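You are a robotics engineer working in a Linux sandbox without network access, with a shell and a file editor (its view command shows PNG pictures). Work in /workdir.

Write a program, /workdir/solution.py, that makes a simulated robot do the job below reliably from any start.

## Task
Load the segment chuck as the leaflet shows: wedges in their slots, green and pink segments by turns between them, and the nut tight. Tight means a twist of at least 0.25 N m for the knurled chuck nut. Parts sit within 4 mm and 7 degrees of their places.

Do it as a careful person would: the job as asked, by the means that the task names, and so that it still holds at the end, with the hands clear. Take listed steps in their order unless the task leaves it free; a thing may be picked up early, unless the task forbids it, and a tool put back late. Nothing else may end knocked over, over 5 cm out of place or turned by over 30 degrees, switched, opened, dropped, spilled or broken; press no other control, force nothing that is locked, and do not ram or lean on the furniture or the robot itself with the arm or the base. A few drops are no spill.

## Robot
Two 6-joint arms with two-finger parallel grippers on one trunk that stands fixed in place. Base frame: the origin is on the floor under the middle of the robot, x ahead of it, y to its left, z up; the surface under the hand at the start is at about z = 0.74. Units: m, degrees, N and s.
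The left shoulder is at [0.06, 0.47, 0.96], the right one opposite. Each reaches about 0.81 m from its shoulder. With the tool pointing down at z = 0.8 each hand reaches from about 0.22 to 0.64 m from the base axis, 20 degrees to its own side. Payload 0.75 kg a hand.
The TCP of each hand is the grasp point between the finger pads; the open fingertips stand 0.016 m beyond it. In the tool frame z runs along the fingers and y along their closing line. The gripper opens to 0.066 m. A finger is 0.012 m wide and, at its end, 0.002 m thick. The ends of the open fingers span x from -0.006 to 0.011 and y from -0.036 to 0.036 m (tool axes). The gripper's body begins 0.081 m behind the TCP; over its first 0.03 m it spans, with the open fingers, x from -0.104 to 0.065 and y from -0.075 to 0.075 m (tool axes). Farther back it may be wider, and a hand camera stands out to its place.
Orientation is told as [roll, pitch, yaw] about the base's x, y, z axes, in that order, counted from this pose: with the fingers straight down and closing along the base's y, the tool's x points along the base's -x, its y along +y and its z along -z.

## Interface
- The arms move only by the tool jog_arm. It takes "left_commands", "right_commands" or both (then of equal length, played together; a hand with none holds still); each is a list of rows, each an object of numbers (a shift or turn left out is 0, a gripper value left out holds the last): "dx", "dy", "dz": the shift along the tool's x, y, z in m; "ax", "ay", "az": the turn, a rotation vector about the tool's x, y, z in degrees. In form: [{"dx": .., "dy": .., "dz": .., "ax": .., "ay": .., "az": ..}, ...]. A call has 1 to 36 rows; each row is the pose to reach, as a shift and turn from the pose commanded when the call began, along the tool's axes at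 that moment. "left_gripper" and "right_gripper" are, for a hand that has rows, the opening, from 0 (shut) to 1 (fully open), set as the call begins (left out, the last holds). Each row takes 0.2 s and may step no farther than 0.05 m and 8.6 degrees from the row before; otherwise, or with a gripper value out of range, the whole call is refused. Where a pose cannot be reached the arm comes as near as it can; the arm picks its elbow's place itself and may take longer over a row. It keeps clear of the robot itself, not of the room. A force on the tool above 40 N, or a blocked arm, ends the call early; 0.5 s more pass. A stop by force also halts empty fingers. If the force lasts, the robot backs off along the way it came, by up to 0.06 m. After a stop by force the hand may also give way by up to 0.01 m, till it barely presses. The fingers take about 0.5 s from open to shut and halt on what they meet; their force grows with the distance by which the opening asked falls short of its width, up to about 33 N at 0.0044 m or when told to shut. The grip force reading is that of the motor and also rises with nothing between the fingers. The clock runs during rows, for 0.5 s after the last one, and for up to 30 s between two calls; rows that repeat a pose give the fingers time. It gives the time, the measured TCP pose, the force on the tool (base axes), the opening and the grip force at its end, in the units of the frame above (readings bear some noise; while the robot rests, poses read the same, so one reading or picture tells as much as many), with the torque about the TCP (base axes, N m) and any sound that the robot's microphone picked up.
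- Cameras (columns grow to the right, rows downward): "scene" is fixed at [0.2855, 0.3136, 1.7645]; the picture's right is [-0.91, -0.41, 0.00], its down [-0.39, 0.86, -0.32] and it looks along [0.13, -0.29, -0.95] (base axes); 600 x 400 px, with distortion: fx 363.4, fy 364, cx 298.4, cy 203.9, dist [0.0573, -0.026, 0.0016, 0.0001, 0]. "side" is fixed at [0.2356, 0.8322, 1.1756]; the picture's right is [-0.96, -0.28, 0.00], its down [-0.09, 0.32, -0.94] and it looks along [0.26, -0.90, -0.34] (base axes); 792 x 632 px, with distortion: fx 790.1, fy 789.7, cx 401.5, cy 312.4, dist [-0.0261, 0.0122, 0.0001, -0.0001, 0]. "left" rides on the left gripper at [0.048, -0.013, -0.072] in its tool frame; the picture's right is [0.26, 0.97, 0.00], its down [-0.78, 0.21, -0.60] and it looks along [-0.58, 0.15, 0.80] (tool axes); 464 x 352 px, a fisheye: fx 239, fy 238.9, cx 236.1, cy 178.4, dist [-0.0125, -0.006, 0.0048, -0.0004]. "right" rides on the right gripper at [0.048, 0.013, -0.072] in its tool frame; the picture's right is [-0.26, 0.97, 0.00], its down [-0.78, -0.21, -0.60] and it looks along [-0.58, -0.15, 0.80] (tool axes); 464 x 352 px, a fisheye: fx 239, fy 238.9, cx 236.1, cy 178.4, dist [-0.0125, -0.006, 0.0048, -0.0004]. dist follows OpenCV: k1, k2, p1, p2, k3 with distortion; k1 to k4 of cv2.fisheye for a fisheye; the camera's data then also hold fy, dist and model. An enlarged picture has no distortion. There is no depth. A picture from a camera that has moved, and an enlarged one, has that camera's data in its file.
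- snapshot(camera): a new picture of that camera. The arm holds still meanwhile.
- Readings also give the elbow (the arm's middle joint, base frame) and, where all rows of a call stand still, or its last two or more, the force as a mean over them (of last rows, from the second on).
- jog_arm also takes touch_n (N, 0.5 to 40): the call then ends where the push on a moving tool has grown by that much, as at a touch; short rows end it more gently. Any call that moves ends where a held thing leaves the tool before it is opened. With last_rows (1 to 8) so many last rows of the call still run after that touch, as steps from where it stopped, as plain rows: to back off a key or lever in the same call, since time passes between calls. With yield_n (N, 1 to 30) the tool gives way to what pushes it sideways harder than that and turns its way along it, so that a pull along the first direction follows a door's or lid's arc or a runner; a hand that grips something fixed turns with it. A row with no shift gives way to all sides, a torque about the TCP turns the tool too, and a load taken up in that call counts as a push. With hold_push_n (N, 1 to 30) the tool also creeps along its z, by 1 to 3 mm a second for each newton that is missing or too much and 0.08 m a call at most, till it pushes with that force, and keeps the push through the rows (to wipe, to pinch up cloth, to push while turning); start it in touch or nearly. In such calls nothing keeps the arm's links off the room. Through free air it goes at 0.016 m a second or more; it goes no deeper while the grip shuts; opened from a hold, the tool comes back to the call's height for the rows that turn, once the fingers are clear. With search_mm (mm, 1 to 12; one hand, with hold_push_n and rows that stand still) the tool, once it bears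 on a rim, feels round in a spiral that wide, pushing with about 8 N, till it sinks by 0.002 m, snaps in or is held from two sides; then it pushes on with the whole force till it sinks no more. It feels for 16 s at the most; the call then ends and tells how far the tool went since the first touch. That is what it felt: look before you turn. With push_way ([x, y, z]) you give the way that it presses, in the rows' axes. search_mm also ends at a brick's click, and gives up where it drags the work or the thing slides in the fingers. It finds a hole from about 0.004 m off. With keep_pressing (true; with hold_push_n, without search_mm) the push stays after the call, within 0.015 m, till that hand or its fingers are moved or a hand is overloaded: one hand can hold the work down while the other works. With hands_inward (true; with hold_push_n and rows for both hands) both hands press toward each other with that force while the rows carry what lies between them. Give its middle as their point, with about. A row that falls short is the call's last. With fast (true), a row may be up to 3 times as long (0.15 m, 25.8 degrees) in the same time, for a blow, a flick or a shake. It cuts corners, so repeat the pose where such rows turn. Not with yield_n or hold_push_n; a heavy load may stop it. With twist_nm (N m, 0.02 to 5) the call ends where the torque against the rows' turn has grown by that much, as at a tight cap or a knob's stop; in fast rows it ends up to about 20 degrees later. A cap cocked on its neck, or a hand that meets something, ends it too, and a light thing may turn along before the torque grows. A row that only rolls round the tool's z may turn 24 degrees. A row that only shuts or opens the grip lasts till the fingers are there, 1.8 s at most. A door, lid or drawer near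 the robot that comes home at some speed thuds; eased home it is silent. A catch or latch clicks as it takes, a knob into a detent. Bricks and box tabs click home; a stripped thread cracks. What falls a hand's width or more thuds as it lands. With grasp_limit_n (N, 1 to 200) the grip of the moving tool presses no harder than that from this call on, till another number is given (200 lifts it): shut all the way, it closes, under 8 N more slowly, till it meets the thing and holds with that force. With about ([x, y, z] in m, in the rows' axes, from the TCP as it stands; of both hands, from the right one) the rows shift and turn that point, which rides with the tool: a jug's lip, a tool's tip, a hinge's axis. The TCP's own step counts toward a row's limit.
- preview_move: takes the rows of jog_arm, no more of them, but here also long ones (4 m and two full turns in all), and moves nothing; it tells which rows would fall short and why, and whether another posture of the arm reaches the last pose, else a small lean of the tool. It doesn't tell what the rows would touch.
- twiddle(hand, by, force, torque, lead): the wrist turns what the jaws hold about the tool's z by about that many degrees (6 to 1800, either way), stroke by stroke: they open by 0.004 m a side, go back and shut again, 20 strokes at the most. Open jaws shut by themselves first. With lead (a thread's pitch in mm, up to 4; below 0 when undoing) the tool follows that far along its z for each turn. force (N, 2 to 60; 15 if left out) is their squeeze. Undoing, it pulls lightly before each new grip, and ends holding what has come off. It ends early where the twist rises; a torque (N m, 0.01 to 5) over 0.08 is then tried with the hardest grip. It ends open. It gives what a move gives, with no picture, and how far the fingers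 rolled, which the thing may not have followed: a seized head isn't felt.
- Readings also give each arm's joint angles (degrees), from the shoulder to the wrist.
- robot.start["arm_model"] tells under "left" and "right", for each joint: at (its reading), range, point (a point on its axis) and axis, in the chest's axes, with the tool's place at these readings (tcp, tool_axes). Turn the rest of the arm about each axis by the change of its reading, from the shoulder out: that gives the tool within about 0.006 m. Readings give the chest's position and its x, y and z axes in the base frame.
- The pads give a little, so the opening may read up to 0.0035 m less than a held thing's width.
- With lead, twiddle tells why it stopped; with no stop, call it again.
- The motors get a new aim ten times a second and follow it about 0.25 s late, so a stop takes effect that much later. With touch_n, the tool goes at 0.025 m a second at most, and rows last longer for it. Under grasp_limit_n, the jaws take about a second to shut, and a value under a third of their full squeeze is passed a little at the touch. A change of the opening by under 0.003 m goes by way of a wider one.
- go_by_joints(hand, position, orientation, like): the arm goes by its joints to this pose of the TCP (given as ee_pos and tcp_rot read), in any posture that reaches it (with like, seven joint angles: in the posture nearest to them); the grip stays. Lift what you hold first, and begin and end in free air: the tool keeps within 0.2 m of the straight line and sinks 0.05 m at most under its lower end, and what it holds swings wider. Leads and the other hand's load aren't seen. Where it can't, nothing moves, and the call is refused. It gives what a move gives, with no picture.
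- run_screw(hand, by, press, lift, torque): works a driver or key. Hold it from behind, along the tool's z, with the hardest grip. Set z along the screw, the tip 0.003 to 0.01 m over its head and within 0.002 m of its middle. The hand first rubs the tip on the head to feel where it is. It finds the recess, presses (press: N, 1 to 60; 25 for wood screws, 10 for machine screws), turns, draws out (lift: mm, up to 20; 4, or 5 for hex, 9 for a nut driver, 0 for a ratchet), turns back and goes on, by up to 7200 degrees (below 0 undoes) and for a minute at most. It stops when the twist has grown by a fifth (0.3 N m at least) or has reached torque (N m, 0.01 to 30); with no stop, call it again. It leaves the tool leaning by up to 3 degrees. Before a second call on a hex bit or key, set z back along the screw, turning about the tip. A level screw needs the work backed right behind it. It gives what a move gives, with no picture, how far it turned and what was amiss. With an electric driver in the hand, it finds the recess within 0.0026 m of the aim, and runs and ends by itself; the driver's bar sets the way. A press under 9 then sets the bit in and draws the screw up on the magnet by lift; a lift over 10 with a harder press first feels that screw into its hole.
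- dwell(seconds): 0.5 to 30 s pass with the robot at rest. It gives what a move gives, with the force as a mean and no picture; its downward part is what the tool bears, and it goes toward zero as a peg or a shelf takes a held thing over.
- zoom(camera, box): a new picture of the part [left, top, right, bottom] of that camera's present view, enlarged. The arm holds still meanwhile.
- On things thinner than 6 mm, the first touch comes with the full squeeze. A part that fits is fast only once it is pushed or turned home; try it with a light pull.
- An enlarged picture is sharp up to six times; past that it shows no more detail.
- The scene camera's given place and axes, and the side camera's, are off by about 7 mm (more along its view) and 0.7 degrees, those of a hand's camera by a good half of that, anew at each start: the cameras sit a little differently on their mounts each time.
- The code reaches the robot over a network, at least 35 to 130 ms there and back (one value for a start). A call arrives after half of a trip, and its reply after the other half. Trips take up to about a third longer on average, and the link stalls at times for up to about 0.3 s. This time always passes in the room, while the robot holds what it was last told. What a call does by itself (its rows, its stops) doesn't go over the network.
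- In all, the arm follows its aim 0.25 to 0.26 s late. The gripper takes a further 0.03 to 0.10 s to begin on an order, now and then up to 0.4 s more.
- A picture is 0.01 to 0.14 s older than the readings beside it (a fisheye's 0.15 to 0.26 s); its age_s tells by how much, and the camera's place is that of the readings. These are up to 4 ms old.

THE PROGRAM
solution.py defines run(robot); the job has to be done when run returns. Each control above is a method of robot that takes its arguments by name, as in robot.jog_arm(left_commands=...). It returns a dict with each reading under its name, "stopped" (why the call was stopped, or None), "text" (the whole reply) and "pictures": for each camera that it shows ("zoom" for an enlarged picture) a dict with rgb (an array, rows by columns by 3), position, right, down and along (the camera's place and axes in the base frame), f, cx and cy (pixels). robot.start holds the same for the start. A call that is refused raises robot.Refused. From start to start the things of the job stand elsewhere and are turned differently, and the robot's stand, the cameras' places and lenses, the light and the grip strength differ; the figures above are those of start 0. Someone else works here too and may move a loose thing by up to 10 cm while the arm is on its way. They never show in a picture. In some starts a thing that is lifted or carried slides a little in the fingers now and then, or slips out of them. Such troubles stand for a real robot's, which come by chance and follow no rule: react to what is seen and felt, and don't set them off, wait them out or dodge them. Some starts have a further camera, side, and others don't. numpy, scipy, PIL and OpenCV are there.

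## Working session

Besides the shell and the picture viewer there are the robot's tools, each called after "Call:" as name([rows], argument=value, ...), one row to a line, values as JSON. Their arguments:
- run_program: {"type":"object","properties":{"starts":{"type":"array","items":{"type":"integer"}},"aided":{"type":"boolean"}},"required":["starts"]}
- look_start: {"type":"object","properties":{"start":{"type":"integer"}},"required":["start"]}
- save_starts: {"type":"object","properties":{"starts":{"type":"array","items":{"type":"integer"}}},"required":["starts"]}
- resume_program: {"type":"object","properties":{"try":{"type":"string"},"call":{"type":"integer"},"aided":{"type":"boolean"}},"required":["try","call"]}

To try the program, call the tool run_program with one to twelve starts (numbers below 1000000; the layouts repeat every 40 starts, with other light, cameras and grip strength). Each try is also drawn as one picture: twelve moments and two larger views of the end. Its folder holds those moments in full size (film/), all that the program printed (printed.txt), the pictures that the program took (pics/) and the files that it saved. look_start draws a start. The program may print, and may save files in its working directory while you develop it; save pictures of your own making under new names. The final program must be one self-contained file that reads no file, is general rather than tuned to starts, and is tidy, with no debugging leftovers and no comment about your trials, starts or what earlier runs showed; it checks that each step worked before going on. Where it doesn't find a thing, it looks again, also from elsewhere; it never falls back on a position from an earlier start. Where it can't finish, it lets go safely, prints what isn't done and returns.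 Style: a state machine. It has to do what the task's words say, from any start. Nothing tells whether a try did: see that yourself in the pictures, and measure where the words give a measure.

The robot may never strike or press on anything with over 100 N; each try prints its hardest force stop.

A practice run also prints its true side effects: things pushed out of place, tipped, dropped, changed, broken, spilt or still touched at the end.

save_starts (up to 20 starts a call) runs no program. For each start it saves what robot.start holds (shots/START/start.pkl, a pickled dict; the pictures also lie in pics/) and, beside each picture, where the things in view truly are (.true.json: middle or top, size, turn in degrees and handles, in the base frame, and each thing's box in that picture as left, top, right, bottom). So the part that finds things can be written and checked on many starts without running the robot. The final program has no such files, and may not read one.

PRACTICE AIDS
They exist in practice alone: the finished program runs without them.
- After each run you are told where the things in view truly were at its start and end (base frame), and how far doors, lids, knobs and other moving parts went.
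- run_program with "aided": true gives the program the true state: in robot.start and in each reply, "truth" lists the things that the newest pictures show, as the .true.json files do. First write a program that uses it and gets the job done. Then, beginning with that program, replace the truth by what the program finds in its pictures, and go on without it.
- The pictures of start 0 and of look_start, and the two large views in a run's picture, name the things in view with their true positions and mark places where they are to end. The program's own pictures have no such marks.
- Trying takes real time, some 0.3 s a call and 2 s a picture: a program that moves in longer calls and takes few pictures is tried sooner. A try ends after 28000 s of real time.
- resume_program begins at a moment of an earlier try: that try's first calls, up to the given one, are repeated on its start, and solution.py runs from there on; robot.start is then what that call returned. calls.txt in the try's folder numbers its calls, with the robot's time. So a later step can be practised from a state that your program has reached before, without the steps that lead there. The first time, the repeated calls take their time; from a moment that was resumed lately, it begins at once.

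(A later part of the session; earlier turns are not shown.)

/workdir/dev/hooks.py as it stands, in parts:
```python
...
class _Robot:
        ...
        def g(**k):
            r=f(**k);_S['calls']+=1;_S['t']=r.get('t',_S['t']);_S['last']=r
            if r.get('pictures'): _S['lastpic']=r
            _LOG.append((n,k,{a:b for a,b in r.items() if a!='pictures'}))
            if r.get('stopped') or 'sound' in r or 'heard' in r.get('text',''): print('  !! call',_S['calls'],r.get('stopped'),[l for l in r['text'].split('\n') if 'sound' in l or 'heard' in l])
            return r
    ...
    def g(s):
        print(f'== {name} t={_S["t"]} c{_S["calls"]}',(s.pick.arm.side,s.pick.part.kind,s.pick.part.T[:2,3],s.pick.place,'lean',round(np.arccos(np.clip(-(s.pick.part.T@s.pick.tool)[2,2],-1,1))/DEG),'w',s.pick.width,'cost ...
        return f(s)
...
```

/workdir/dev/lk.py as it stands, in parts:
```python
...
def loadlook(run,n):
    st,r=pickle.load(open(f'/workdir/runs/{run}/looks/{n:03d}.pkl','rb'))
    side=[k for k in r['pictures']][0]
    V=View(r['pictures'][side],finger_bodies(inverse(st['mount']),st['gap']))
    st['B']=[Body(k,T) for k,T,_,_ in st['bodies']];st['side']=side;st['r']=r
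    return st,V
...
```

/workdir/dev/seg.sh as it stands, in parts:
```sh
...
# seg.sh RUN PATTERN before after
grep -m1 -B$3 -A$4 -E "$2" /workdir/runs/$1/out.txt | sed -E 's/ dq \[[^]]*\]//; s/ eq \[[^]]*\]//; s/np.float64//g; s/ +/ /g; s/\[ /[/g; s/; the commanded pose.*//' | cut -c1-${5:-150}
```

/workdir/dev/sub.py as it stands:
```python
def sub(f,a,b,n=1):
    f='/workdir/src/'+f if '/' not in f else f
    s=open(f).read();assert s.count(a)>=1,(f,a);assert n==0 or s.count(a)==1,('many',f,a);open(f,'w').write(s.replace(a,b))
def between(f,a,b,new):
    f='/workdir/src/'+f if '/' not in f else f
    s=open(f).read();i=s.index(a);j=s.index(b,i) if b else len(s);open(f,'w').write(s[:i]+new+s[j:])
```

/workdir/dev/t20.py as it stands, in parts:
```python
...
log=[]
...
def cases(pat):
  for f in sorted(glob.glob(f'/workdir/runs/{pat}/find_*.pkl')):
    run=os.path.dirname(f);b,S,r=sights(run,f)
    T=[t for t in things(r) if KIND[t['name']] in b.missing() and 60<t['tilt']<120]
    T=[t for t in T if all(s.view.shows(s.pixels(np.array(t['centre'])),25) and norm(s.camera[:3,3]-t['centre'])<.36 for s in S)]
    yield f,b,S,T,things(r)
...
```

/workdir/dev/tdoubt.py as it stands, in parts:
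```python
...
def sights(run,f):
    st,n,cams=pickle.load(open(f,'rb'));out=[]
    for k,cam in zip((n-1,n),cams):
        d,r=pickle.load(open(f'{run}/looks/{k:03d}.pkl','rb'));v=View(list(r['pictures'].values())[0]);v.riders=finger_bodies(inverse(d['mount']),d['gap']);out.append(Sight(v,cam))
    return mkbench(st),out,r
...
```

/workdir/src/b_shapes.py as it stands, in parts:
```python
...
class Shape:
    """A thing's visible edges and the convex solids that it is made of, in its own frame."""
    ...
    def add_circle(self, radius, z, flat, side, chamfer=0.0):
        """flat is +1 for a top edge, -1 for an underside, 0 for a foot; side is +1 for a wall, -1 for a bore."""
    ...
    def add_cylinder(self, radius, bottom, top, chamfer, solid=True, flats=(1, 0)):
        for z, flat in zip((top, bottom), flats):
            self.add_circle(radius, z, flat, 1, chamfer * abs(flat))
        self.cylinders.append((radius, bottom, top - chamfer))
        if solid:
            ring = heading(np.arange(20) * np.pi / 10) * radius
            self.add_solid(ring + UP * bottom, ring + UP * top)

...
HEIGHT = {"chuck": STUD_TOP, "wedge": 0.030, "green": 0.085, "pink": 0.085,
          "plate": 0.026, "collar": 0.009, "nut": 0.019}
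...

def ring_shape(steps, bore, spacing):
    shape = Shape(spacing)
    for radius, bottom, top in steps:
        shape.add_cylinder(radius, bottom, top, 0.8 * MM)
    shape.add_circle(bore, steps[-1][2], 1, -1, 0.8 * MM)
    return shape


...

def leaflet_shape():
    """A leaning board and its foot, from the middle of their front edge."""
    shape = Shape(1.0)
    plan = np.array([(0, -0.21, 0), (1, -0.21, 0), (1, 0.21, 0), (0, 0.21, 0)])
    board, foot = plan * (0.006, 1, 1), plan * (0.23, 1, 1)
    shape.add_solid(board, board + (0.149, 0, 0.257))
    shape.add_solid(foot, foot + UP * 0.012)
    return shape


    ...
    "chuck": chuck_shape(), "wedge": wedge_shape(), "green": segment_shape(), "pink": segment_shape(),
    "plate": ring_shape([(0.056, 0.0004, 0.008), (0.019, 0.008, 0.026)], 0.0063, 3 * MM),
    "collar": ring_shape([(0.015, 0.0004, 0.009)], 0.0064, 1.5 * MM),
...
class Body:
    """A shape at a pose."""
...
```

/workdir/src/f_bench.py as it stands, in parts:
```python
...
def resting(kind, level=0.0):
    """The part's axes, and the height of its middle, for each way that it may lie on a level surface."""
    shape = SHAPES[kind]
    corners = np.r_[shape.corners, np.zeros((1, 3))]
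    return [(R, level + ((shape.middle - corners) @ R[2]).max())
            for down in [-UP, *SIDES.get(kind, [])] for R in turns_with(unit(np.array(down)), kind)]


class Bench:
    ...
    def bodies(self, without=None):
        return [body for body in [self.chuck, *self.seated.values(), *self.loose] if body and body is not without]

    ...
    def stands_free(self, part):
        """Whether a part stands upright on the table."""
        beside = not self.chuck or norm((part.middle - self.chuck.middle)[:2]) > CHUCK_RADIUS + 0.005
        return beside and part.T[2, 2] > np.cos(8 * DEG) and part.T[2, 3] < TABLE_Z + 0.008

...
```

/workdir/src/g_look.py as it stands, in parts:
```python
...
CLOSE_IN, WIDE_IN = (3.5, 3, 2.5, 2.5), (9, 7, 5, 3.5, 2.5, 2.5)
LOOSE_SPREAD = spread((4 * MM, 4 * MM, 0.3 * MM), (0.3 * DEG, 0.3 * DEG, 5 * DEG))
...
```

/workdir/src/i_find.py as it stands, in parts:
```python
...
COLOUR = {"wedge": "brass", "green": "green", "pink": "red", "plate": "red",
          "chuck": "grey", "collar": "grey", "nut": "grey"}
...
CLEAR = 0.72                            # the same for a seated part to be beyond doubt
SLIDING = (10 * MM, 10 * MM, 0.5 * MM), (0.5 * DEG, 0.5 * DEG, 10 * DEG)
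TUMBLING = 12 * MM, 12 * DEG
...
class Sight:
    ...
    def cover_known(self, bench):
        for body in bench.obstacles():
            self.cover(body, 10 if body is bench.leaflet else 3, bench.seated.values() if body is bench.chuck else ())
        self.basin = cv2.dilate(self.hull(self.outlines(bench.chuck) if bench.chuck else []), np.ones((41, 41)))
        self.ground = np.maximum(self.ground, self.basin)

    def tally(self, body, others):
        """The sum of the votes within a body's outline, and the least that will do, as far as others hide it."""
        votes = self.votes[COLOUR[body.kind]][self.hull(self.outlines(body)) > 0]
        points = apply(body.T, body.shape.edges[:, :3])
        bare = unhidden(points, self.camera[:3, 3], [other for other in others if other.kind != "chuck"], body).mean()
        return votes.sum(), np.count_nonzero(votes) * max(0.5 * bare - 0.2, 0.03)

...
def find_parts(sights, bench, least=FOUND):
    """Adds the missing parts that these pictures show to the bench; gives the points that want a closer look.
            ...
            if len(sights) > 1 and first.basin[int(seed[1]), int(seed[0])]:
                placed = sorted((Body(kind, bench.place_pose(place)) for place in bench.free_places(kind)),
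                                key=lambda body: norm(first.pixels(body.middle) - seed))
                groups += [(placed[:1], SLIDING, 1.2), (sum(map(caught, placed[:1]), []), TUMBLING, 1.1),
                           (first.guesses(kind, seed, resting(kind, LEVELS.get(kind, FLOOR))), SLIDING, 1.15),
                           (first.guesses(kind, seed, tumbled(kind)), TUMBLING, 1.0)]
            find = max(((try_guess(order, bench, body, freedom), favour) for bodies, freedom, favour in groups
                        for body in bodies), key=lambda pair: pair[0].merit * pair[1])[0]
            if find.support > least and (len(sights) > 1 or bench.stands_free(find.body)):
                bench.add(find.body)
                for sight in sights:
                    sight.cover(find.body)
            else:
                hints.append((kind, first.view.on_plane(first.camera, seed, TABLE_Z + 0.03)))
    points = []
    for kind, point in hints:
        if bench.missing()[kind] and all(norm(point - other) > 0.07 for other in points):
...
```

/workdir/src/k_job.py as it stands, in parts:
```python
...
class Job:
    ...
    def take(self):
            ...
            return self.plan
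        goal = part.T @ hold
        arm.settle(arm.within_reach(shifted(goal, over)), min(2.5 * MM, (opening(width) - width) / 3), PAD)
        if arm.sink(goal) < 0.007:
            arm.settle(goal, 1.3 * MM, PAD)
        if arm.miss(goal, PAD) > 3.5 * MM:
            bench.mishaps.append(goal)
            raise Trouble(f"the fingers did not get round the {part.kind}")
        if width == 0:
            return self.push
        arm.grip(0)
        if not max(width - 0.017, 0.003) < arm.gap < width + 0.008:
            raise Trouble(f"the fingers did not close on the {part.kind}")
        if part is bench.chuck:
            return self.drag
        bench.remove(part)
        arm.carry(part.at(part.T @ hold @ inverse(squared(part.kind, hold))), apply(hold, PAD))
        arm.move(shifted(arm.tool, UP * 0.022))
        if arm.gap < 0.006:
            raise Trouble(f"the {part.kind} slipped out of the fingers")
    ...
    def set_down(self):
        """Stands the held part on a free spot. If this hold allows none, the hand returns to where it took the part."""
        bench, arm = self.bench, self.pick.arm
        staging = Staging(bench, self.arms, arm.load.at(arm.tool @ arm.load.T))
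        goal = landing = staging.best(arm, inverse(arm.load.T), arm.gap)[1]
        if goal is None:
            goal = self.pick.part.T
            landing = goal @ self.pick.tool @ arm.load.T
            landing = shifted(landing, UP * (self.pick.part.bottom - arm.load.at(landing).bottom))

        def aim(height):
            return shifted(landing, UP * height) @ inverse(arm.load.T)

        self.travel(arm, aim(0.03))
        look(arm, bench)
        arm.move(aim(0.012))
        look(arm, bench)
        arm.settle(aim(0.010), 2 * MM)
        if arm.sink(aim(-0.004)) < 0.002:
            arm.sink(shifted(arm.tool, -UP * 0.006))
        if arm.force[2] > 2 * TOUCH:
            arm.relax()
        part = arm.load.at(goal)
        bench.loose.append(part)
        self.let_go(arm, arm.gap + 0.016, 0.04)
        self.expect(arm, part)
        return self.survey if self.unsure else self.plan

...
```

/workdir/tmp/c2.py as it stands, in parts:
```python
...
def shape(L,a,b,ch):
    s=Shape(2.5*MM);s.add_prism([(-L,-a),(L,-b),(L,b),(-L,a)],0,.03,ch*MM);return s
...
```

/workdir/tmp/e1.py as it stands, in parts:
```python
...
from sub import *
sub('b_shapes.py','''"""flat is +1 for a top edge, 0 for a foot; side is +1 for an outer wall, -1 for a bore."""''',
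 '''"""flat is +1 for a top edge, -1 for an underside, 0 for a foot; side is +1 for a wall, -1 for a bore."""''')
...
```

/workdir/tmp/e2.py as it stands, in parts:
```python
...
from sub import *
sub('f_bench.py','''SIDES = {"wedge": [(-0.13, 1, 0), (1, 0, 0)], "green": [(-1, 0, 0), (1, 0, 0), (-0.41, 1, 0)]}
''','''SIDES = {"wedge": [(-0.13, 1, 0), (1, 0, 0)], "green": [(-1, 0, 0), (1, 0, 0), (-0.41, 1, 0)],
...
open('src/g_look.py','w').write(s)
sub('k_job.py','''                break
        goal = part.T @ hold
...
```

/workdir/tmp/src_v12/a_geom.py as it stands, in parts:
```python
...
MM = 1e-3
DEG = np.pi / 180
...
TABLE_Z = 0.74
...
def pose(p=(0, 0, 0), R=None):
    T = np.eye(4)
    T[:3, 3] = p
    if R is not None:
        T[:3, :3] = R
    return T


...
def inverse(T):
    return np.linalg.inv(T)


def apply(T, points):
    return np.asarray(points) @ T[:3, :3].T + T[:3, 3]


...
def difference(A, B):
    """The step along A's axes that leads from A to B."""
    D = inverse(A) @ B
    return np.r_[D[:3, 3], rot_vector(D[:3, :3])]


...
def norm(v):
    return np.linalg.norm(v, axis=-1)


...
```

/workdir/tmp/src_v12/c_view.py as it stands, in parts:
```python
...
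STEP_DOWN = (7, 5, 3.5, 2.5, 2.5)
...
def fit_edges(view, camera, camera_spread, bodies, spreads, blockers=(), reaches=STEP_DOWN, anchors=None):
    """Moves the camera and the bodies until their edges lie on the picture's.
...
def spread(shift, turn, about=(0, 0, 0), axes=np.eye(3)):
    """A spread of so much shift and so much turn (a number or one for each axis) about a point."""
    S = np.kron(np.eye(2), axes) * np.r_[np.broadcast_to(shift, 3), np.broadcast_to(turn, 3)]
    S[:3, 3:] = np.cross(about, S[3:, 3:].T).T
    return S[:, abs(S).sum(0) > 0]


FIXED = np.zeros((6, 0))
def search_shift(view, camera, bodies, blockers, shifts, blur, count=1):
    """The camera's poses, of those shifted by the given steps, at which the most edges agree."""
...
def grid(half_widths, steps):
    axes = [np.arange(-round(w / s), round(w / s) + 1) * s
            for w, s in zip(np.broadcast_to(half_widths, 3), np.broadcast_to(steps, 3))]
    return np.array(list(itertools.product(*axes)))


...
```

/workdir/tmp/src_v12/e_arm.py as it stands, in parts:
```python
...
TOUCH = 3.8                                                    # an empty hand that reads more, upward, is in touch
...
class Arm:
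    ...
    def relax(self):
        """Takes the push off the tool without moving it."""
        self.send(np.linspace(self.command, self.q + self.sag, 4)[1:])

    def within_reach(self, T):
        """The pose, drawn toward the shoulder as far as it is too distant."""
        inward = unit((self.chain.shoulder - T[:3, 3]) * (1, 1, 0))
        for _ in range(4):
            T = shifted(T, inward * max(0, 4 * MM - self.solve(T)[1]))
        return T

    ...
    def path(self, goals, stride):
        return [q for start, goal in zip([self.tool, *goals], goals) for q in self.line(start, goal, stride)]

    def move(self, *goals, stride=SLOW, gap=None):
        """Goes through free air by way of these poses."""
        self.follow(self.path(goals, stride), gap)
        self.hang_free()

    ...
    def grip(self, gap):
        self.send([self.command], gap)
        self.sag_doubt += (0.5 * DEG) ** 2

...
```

View /workdir/tmp/m.png

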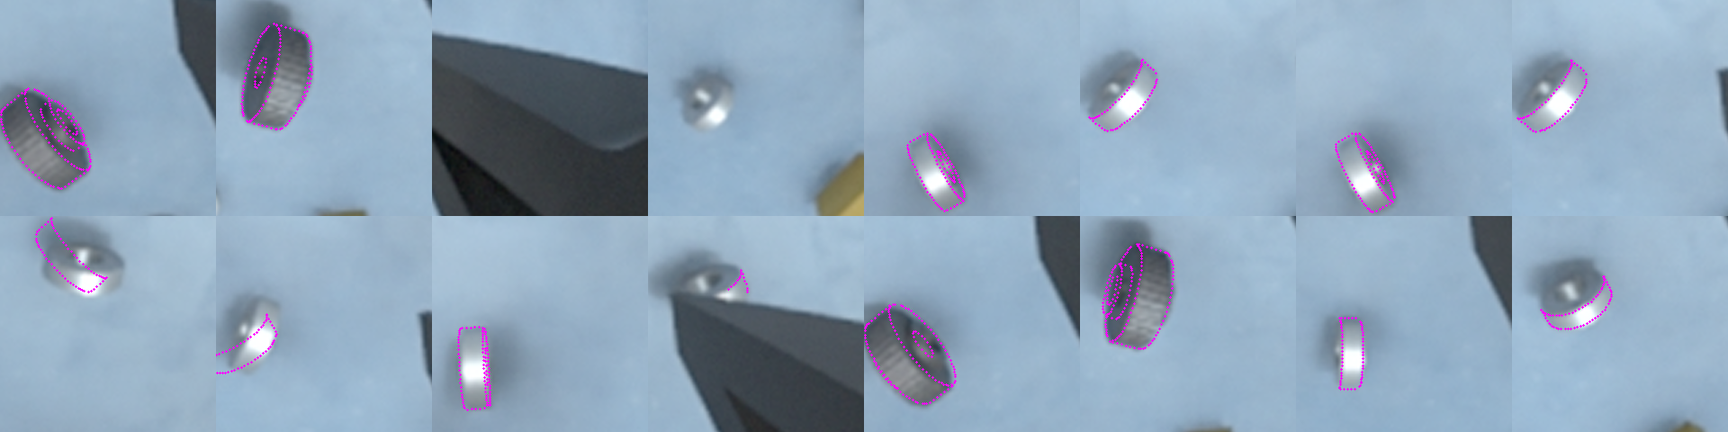

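```bash
cd /workdir && cat > dev/t21.py <<'E'
from t20 import *
n=0
for f,b,S,T,A in cases('042*'):
    if not T: continue
    n+=1
    if n%5: continue
    log.clear();find_parts(S,b);b,S,r=sights(os.path.dirname(f),f)
    for s in S: s.cover_known(b)
    for t in T:
        k=KIND[t['name']];near=[g.body for g,_ in log if g.body.kind==k and norm(g.body.middle-t['centre'])<.05 and abs(g.body.T[2,2])<.3];o=[]
        for body in near:
            row=[]
            for s in S:
                F=fit_edges(s.view,s.camera,FIXED,[body],[spread(*SLIDING,body.shape.middle,body.T[:3,:3].T)/8],b.bodies(),STEP_DOWN);v,l=s.tally(F.bodies[0],b.bodies())
                row+=[F.support[0],F.counts[0],v/max(l,1)*.3]
            o.append(row+[(body.bottom-TABLE_Z)/MM])
        print(f[23:-4],k,len(near),np.array(max(o,key=lambda r:r[0]+r[3])).round(2) if o else '')
E
python3 dev/t21.py
```

```text
1/find_103 collar 8 [ 0.8  62.    0.24  0.91 70.   -0.1   0.02]
1/find_123 collar 8 [ 0.91 69.    0.06  0.9  62.    0.17  0.02]
1/find_195 collar 8 [ 0.78 62.    0.24  0.89 70.   -0.   -0.  ]
1/find_195 nut 4 [  0.79 167.     0.35   0.91 134.     0.35   0.  ]
1/find_233 collar 8 [  0.75 112.     0.1    0.89  64.     0.05   0.01]
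1/find_274 nut 8 [  0.81 163.     0.35   0.88 134.     0.02  -0.06]
1/find_294 collar 8 [  0.75 113.     0.08   0.89  64.     0.05   0.02]
1/find_348 collar 8 [  0.77 113.     0.16   0.89  64.     0.14  -0.01]
13/find_095 collar 4 [ 0.    0.    0.    0.78 68.   -0.05 -0.05]
13/find_095 nut 4 [  0.71 170.     0.32   0.77 126.     0.42  -0.1 ]
13/find_149 collar 8 [  0.73  62.     0.17   0.79 128.    -0.05   0.02]
34/find_069 nut 16 [  0.76 135.     0.18   0.89 133.     0.13  -0.25]
34/find_123 nut 12 [  0.75 135.     0.06   0.91 131.     0.17  -0.21]
34/find_171 nut 12 [  0.76 136.     0.18   0.88 132.     0.16  -0.27]
34/find_225 nut 4 [  0.77 121.     0.41   0.87  96.     0.58  -0.15]
34/find_260 nut 5 [  0.89  62.     0.32   0.84 133.    -0.01  -0.1 ]
34/find_331 nut 7 [  0.88 133.     0.15   0.88 130.     0.12  -0.4 ]
34/find_373 nut 12 [  0.75 134.     0.09   0.9  131.     0.2   -0.22]
34/find_397 nut 6 [  0.89 132.     0.02   0.87 133.     0.08  -0.43]
6/find_172 collar 8 [  0.83 119.     0.19   0.83  61.     0.52  -0.01]
```

```bash
cd /workdir && cat > tmp/e3.py <<'E'
import sys;sys.path.insert(0,'dev')
from sub import *
between('b_shapes.py','def ring_shape','def leaflet_shape','''def ring_shape(radii, levels, bore, spacing):
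    """A stack of rings, from the bottom up, between these levels."""
    shape = Shape(spacing)
    for below, radius, above, bottom, top in zip((0, *radii), radii, (*radii[1:], 0), levels, levels[1:]):
        shape.add_cylinder(radius, bottom, top, 0.8 * MM, flats=(int(radius > above), -int(radius > below)))
    shape.add_circle(bore, levels[-1], 1, -1, 0.8 * MM)
    shape.add_circle(bore, levels[0], -1, -1, 0.8 * MM)
    return shape


''')
between('b_shapes.py','    "plate": ring_shape','}\nFINGERS','''    "plate": ring_shape((0.056, 0.019), (0, 0.008, HEIGHT["plate"]), 0.0063, 3 * MM),
    "collar": ring_shape((0.015,), (0, HEIGHT["collar"]), 0.0064, 1.5 * MM),
    "nut": ring_shape((0.0114, 0.0212), (0, 0.0048, HEIGHT["nut"]), 0.0061, 2 * MM),
    "leaflet": leaflet_shape(),
''')
sub('f_bench.py','''    corners = np.r_[shape.corners, np.zeros((1, 3))]
    return [(R, level + ((shape.middle - corners) @ R[2]).max())''','''    return [(R, level + ((shape.middle - shape.corners) @ R[2]).max())''')
sub('i_find.py','''        points = apply(body.T, body.shape.edges[:, :3])
        bare = unhidden''','''        if COLOUR[body.kind] == "grey" and abs(body.T[2, 2]) < 0.5:   # upright steel faces mirror the table
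            votes = np.maximum(votes, -0.1)
        points = apply(body.T, body.shape.edges[:, :3])
        bare = unhidden''')
sub('i_find.py','''            if find.support > least and (len(sights) > 1 or bench.stands_free(find.body)):''',
'''            if find.support > least and find.merit > SPECK and (len(sights) > 1 or bench.stands_free(find.body)):''')
sub('i_find.py','''SLIDING = (10''','''SPECK = 35                              # a find of less merit is too small to be believed
SLIDING = (10''')
sub('k_job.py','''        if width == 0:
            return self.push
        arm.grip(0)''','''        if width == 0:
            return self.push
        arm.ease()
        arm.grip(0)''')
sub('k_job.py','''        if arm.force[2] > 2 * TOUCH:
            arm.relax()
''','''        arm.ease()
''')
sub('e_arm.py','''    def within_reach(self, T):''','''    def ease(self):
        """Relaxes if the tool presses down hard, which would jolt the arm when the fingers move."""
        if self.force[2] > 2 * TOUCH:
            self.relax()

    def within_reach(self, T):''')
E
python3 tmp/e3.py && awk 'length>120' src/*.py; python3 dev/t20.py '042*' | sed 's/np.float64//g' | cut -c1-130
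cat > dev/t22.py <<'E'
# old vs new round shapes on recorded looks
from lk import *
import re
from multiprocessing import Pool
def old(steps,bore,sp):
    s=Shape(sp)
    for r,b,t in steps: s.add_cylinder(r,b,t,.8*MM)
    s.add_circle(bore,steps[-1][2],1,-1,.8*MM);return s
OLD=dict(plate=old([(0.056,0.0004,0.008),(0.019,0.008,0.026)],0.0063,3*MM),collar=old([(0.015,0.0004,0.009)],0.0064,1.5*MM),nut=old([(0.0212,0.006,0.019)],0.0061,2*MM))
def one(run):
    res=[];k=None
    for l in open(f'runs/{run}/out.txt'):
        if l.startswith('=='):
            m=re.match(r"== take .*?'\w+', '(\w+)'",l);k=m and m[1] in OLD and m[1] or (k if l.startswith('== seat') else None)
        m=re.match(r'  look (\d+) ',l)
        if k and m and 'NOFIT' not in l:
            st,V=loadlook(run,int(m[1]))
            if st['load']: C=pose();T=inverse(st['mount'])@st['load'][1];sp=spread(1.5*MM,DEG);tag='held';ot=[]
            else:
                b=[x for x,y in zip(st['B'],st['bodies']) if y[3]][0];ot=[x for x in st['B'] if x is not b];T=b.T;sp=LOOSE_SPREAD;tag='free'
                C=search_shift(V,st['cam'],[b],[],grid((.02,.02,0),.002)@st['cam'][:3,:3].T,2.)[0];F=fit_edges(V,C,st['room'],[b],[sp],ot,reaches=WIDE_IN);C,T=F.camera,F.bodies[0].T
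            o=[fit_edges(V,C,FIXED,[Body(k,T,s)],[sp],ot,reaches=WIDE_IN) for s in (OLD[k],None)]
            res.append((k+tag,*[f.support[0] for f in o],*(difference(o[0].bodies[0].T,o[1].bodies[0].T)*U)))
    return res
if __name__=='__main__':
    runs=sorted(os.path.basename(os.path.dirname(f)) for f in glob.glob('runs/03[359]*/looks'))
    R=sum(Pool(2).map(one,runs),[])
    for k in sorted({r[0] for r in R}):
        A=np.array([r[1:] for r in R if r[0]==k]);print(k,len(A),A[:,:2].mean(0).round(3),'min',A[:,:2].min(0),'rms',np.sqrt((A[:,2:]**2).mean(0)))
E
python3 dev/t22.py
```

```text
Counter({('nut', True): 51, ('collar', True): 22, ('collar', False): 21, ('nut', False): 5})
collarfree 131 [0.82 0.82] min [0.65 0.65] rms [0.06 0.04 0.02 0.01 0.01 0.02]
collarheld 150 [0.76 0.77] min [0.68 0.67] rms [0.21 0.13 0.18 0.22 0.24 0.  ]
nutfree 76 [0.85 0.85] min [0.77 0.77] rms [0.02 0.03 0.01 0.   0.   0.01]
nutheld 108 [0.73 0.74] min [0.64 0.64] rms [0.07 0.09 0.09 0.18 0.21 0.  ]
platefree 152 [0.85 0.85] min [0.73 0.73] rms [0.   0.01 0.   0.   0.   0.02]
plateheld 272 [0.79 0.79] min [0.4  0.39] rms [0.01 0.01 0.01 0.01 0.01 0.  ]
```

```bash
cd /workdir && ls && ls dev src tmp | head -150 && wc -l src/*.py
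```

```text
dev
pics
runs
shots
solution.py
src
start0
survey.py
survey2.py
tmp
dev:
armdata.py
base0.py
build.py
cams.py
cmpl.py
drops.py
e1.py
e2.py
e3.py
e4.py
e5.py
finger.py
flip.py
geo.py
hooks.py
joints.py
ld.py
lim.py
lk.py
mont.py
r1.py
scenes.py
seg.sh
short.py
simplan.py
slips.py
st.py
sub.py
summ.py
sv.py
t.py
t1.py
t10.py
t11.py
t12.py
t13.py
t14.py
t15.py
t16.py
t17.py
t18.py
t19.py
t2.py
t20.py
t21.py
t22.py
t3.py
t4.py
t5.py
t6.py
t9.py
tcol.py
tdoubt.py
tfocus.py
tload.py
torq.py
tr.py
truth_survey.py
tstray.py
tsv.py
ttop.py
v0.py
x_nut.py
x_prev.py

src:
a_geom.py
b_shapes.py
c_view.py
d_kin.py
e_arm.py
f_bench.py
g_look.py
h_plan.py
i_find.py
k_job.py

tmp:
D.pkl
a.txt
arm.pkl
b.txt
b1.py
b2.py
b3.py
b4.py
b5.py
b6.py
b7.py
b8.py
b9.py
c1.py
c2.py
c3.py
cams.pkl
col.py
dbg.py
e1.py
e2.py
e3.py
e4.py
final_v12.py
keep.pkl
keep.py
keep2.py
load_new.txt
load_old.txt
m.png
m1.png
o.png
p1.txt
p2.txt
scenes.pkl
sp0.txt
sp1.txt
sp_a.txt
sp_b.txt
src_v1
src_v10
src_v10b
src_v11
src_v12
src_v2
src_v3
src_v4
src_v5
src_v6
src_v7
src_v8
src_v9
sv_00.jpg
sv_01.jpg
sv_02.jpg
sv_03.jpg
sv_04.jpg
sv_05.jpg
sv_06.jpg
sv_07.jpg
sv_08.jpg
sv_09.jpg
sv_10.jpg
sv_11.jpg
sv_12.jpg
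sv_13.jpg
sv_14.jpg
sv_15.jpg
sv_16.jpg
sv_17.jpg
sv_18.jpg
    86 src/a_geom.py
   242 src/b_shapes.py
   212 src/c_view.py
    55 src/d_kin.py
   276 src/e_arm.py
   182 src/f_bench.py
   114 src/g_look.py
   388 src/h_plan.py
   285 src/i_find.py
   470 src/k_job.py
  2310 total
```

```bash
cd /workdir && cp tmp/final_v12.py solution.py && md5sum solution.py && cat dev/build.py && cat dev/ttop.py && cat dev/t14.py && cat dev/t19.py
```

```text
de0efa4495a321dfe1a9b2378f82cdc9  solution.py
import sys,glob
src=''.join(open(f).read() for f in sorted(glob.glob('/workdir/src/[a-y]_*.py')))
if 'final' not in sys.argv:
    for n in sys.argv[1:]: src+='\n'+open(f'/workdir/dev/{n}.py').read()
    src+=open('/workdir/dev/hooks.py').read()
open('/workdir/solution.py','w').write(src);compile(src,'s','exec');print(len(src.split('\n')),'lines')
from tdoubt import *
import time
n=0
for f in sorted(sum((glob.glob(f'/workdir/runs/{p}*/top_*.pkl') for p in sys.argv[1:]),[])):
    c=int(f.split('top_')[1][:-4]);run=os.path.dirname(f)
    if c>600: continue
    S=[s for s in glob.glob(run+'/states/*_survey.pkl') if int(s.split('/')[-1].split('_')[0])<c];s=max(S,key=lambda s:int(s.split('/')[-1].split('_')[0]))
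    d=pickle.load(open(s,'rb'));b=Bench();bd=lambda x:x and Body(x[0],x[1].copy());b.chuck=bd(d['chuck']);b.seated={k:bd(x) for k,x in d['seated'].items()}
    P,T=pickle.load(open(f,'rb'));V=View(P);T=T and (T['things'] if isinstance(T,dict) else T)
    sight=Sight(V,V.told);b.edge,b.leaflet=sight.near_edge(),sight.find_leaflet();sight.cover(b.leaflet,10)
    ok=sight.find_chuck(b);low=min(sight.seats(b).values(),default=1);h=find_parts([sight],b);n+=1
    false=[x.kind for x in b.loose if T and min(norm(x.middle-t['centre']) for t in T if KIND[t['name']]==x.kind)>.045]
    odd=Counter(KIND[t['name']] for t in T if t['tilt']>3) if T else {}
    if not ok or low<.6 or b.missing()!=odd or false: print(f[14:-4],ok,f'{low:.2f}',len(b.seated),dict(b.missing()),'odd',dict(odd),'false',false,len(h),flush=True)
print(n)
from tdoubt import *
import time
for f in sorted(sum((glob.glob(f'/workdir/runs/{p}*/find_*.pkl') for p in sys.argv[1:]),[])):
    run=os.path.dirname(f);b,S,r=sights(run,f);parts=dict(b.seated)
    if not parts or b.missing() or ('plate',0) in parts or norm((S[0].camera[:3,3]-b.chuck.middle)[:2])>.25: continue
    old=b.bodies();t0=time.time();seats=[s.seats(b) for s in S]
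    low=[(k,[round(s[k],2) for s in seats if k in s]) for k in parts if any(s.get(k,1)<.72 for s in seats)]
    review_seats([(s.view,s.camera) for s in S],b)
    print(f[14:-4],len(parts),low,'->',[(x.kind,(x.middle*1e3).round(),round(np.arccos(min(x.T[2,2],1))/DEG),x in b.loose) for x in b.bodies() if x not in old],dict(b.missing()),[(KIND[t['name']],t['centre'],t['tilt']) for t in things(r) if t['tilt']>3],f'{time.time()-t0:.1f}s')
from st import *
import glob,re,time
from multiprocessing import Pool
def one(run):
    rng=np.random.default_rng(int(run[-3:]));out=[]
    t=open(f'/workdir/runs/{run}/out.txt').read()
    c=re.findall(r"== take t=\S+ c(\d+) \('\w+', 'nut'",t)
    if not c: return ''
    for case in ('flip','rim','plate','collar'):
        j=state(run,f'{c[0]}_plan');b=j.bench;b.loose=[];kind='collar' if case=='collar' else 'nut'
        if kind=='collar': del b.seated['collar',0]
        while True:
            p=np.array([rng.uniform(.28,.62),rng.uniform(-.5,.5),TABLE_Z])
            if b.room(p[None]+UP*.01)[0]>.03 and norm((p-b.chuck.middle)[:2])>.13: break
        if case=='plate': p=b.chuck.T[:3,3]+heading(np.array(rng.uniform(0,7)))*.042+UP*(WEDGE_TOP+.008)
        L=[x for x in resting(kind) if (x[0][2,2]<-.9 if case in('flip','plate') else abs(x[0][2,2])<.1)];R,h=L[rng.integers(len(L))]
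        R=R@rot(UP*rng.uniform(0,7));b.loose=[Body(kind,pose(p+UP*h-R@SHAPES[kind].middle,R))];s=f'{run[-3:]} {case} {p[:2].round(2)}'
        for step in range(4):
            part=b.loose[0]
            if b.stands_free(part): s+=' OK';break
            t0=time.process_time();k=stray_pick(b,j.arms,part)
            if not k: s+=' NONE';break
            b.loose=[];g=Staging(b,j.arms,part).best(k.arm,k.tool,k.width)[1]
            s+=f' |{k.cost:.0f} {k.arm.side[0]} lean {np.arccos(-(part.T@k.tool)[2,2])/DEG:.0f}>{np.arccos(-(g@k.tool)[2,2])/DEG:.0f} z{g[2,2]:.0f} {time.process_time()-t0:.1f}s'
            b.loose=[part.at(g)]
        out.append(s)
    return '\n'.join(out)
if __name__=='__main__':
    for s in Pool(2).map(one,[f'039_start{n}' for n in range(348,358)]): print(s)
```

```bash
cd /workdir && nproc && (cd dev && timeout 500 python3 ttop.py 039 > ../tmp/tt39.txt 2>&1 & cd dev && timeout 500 python3 ttop.py 035 > ../tmp/tt35.txt 2>&1 & wait); cat tmp/tt39.txt tmp/tt35.txt
```

```text
2
039_start348/top_011 True 1.00 0 {'nut': 1} odd {} false [] 2
039_start348/top_047 True 1.00 0 {'nut': 1} odd {} false [] 2
039_start348/top_208 True 0.81 5 {'nut': 1} odd {} false [] 2
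039_start348/top_236 True 0.80 6 {'nut': 1} odd {} false [] 2
039_start348/top_443 True 0.83 12 {'nut': 1} odd {} false [] 2
039_start350/top_011 True 1.00 0 {'pink': 1} odd {} false [] 3
039_start350/top_075 True 1.00 0 {'pink': 1} odd {} false [] 3
039_start350/top_251 True 0.83 6 {'pink': 1} odd {} false [] 3
039_start352/top_205 True 0.74 6 {'nut': 1} odd {} false [] 2
039_start352/top_385 True 0.75 12 {'nut': 1} odd {} false [] 2
039_start357/top_386 True 0.59 8 {'green': 1} odd {'green': 1} false [] 1
039_start357/top_594 True 0.59 12 {} odd {} false [] 0
65
035_start336/top_360 True 0.80 12 {} odd {'wedge': 1} false [] 0
035_start336/top_380 True 0.80 12 {} odd {'wedge': 1} false [] 0
035_start336/top_459 True 0.76 12 {} odd {'wedge': 1} false [] 0
035_start336/top_542 True 0.76 12 {} odd {'wedge': 1} false [] 0
035_start340/top_011 True 1.00 0 {'collar': 1, 'nut': 1} odd {} false [] 2
035_start340/top_049 True 1.00 0 {'collar': 1, 'nut': 1} odd {} false [] 2
035_start340/top_079 True 1.00 0 {'wedge': 1, 'collar': 1, 'nut': 1} odd {} false [] 3
035_start340/top_168 True 0.86 2 {'collar': 1, 'nut': 1} odd {} false [] 2
035_start340/top_214 True 0.77 3 {'collar': 1, 'nut': 1} odd {} false [] 2
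035_start340/top_404 True 0.79 10 {'collar': 1, 'nut': 1} odd {} false [] 2
035_start340/top_465 True 0.00 12 {'collar': 1, 'nut': 1} odd {} false [] 2
035_start345/top_270 True 0.74 7 {'nut': 1} odd {} false [] 2
035_start345/top_427 True 0.79 12 {'nut': 1} odd {} false [] 2
62
```

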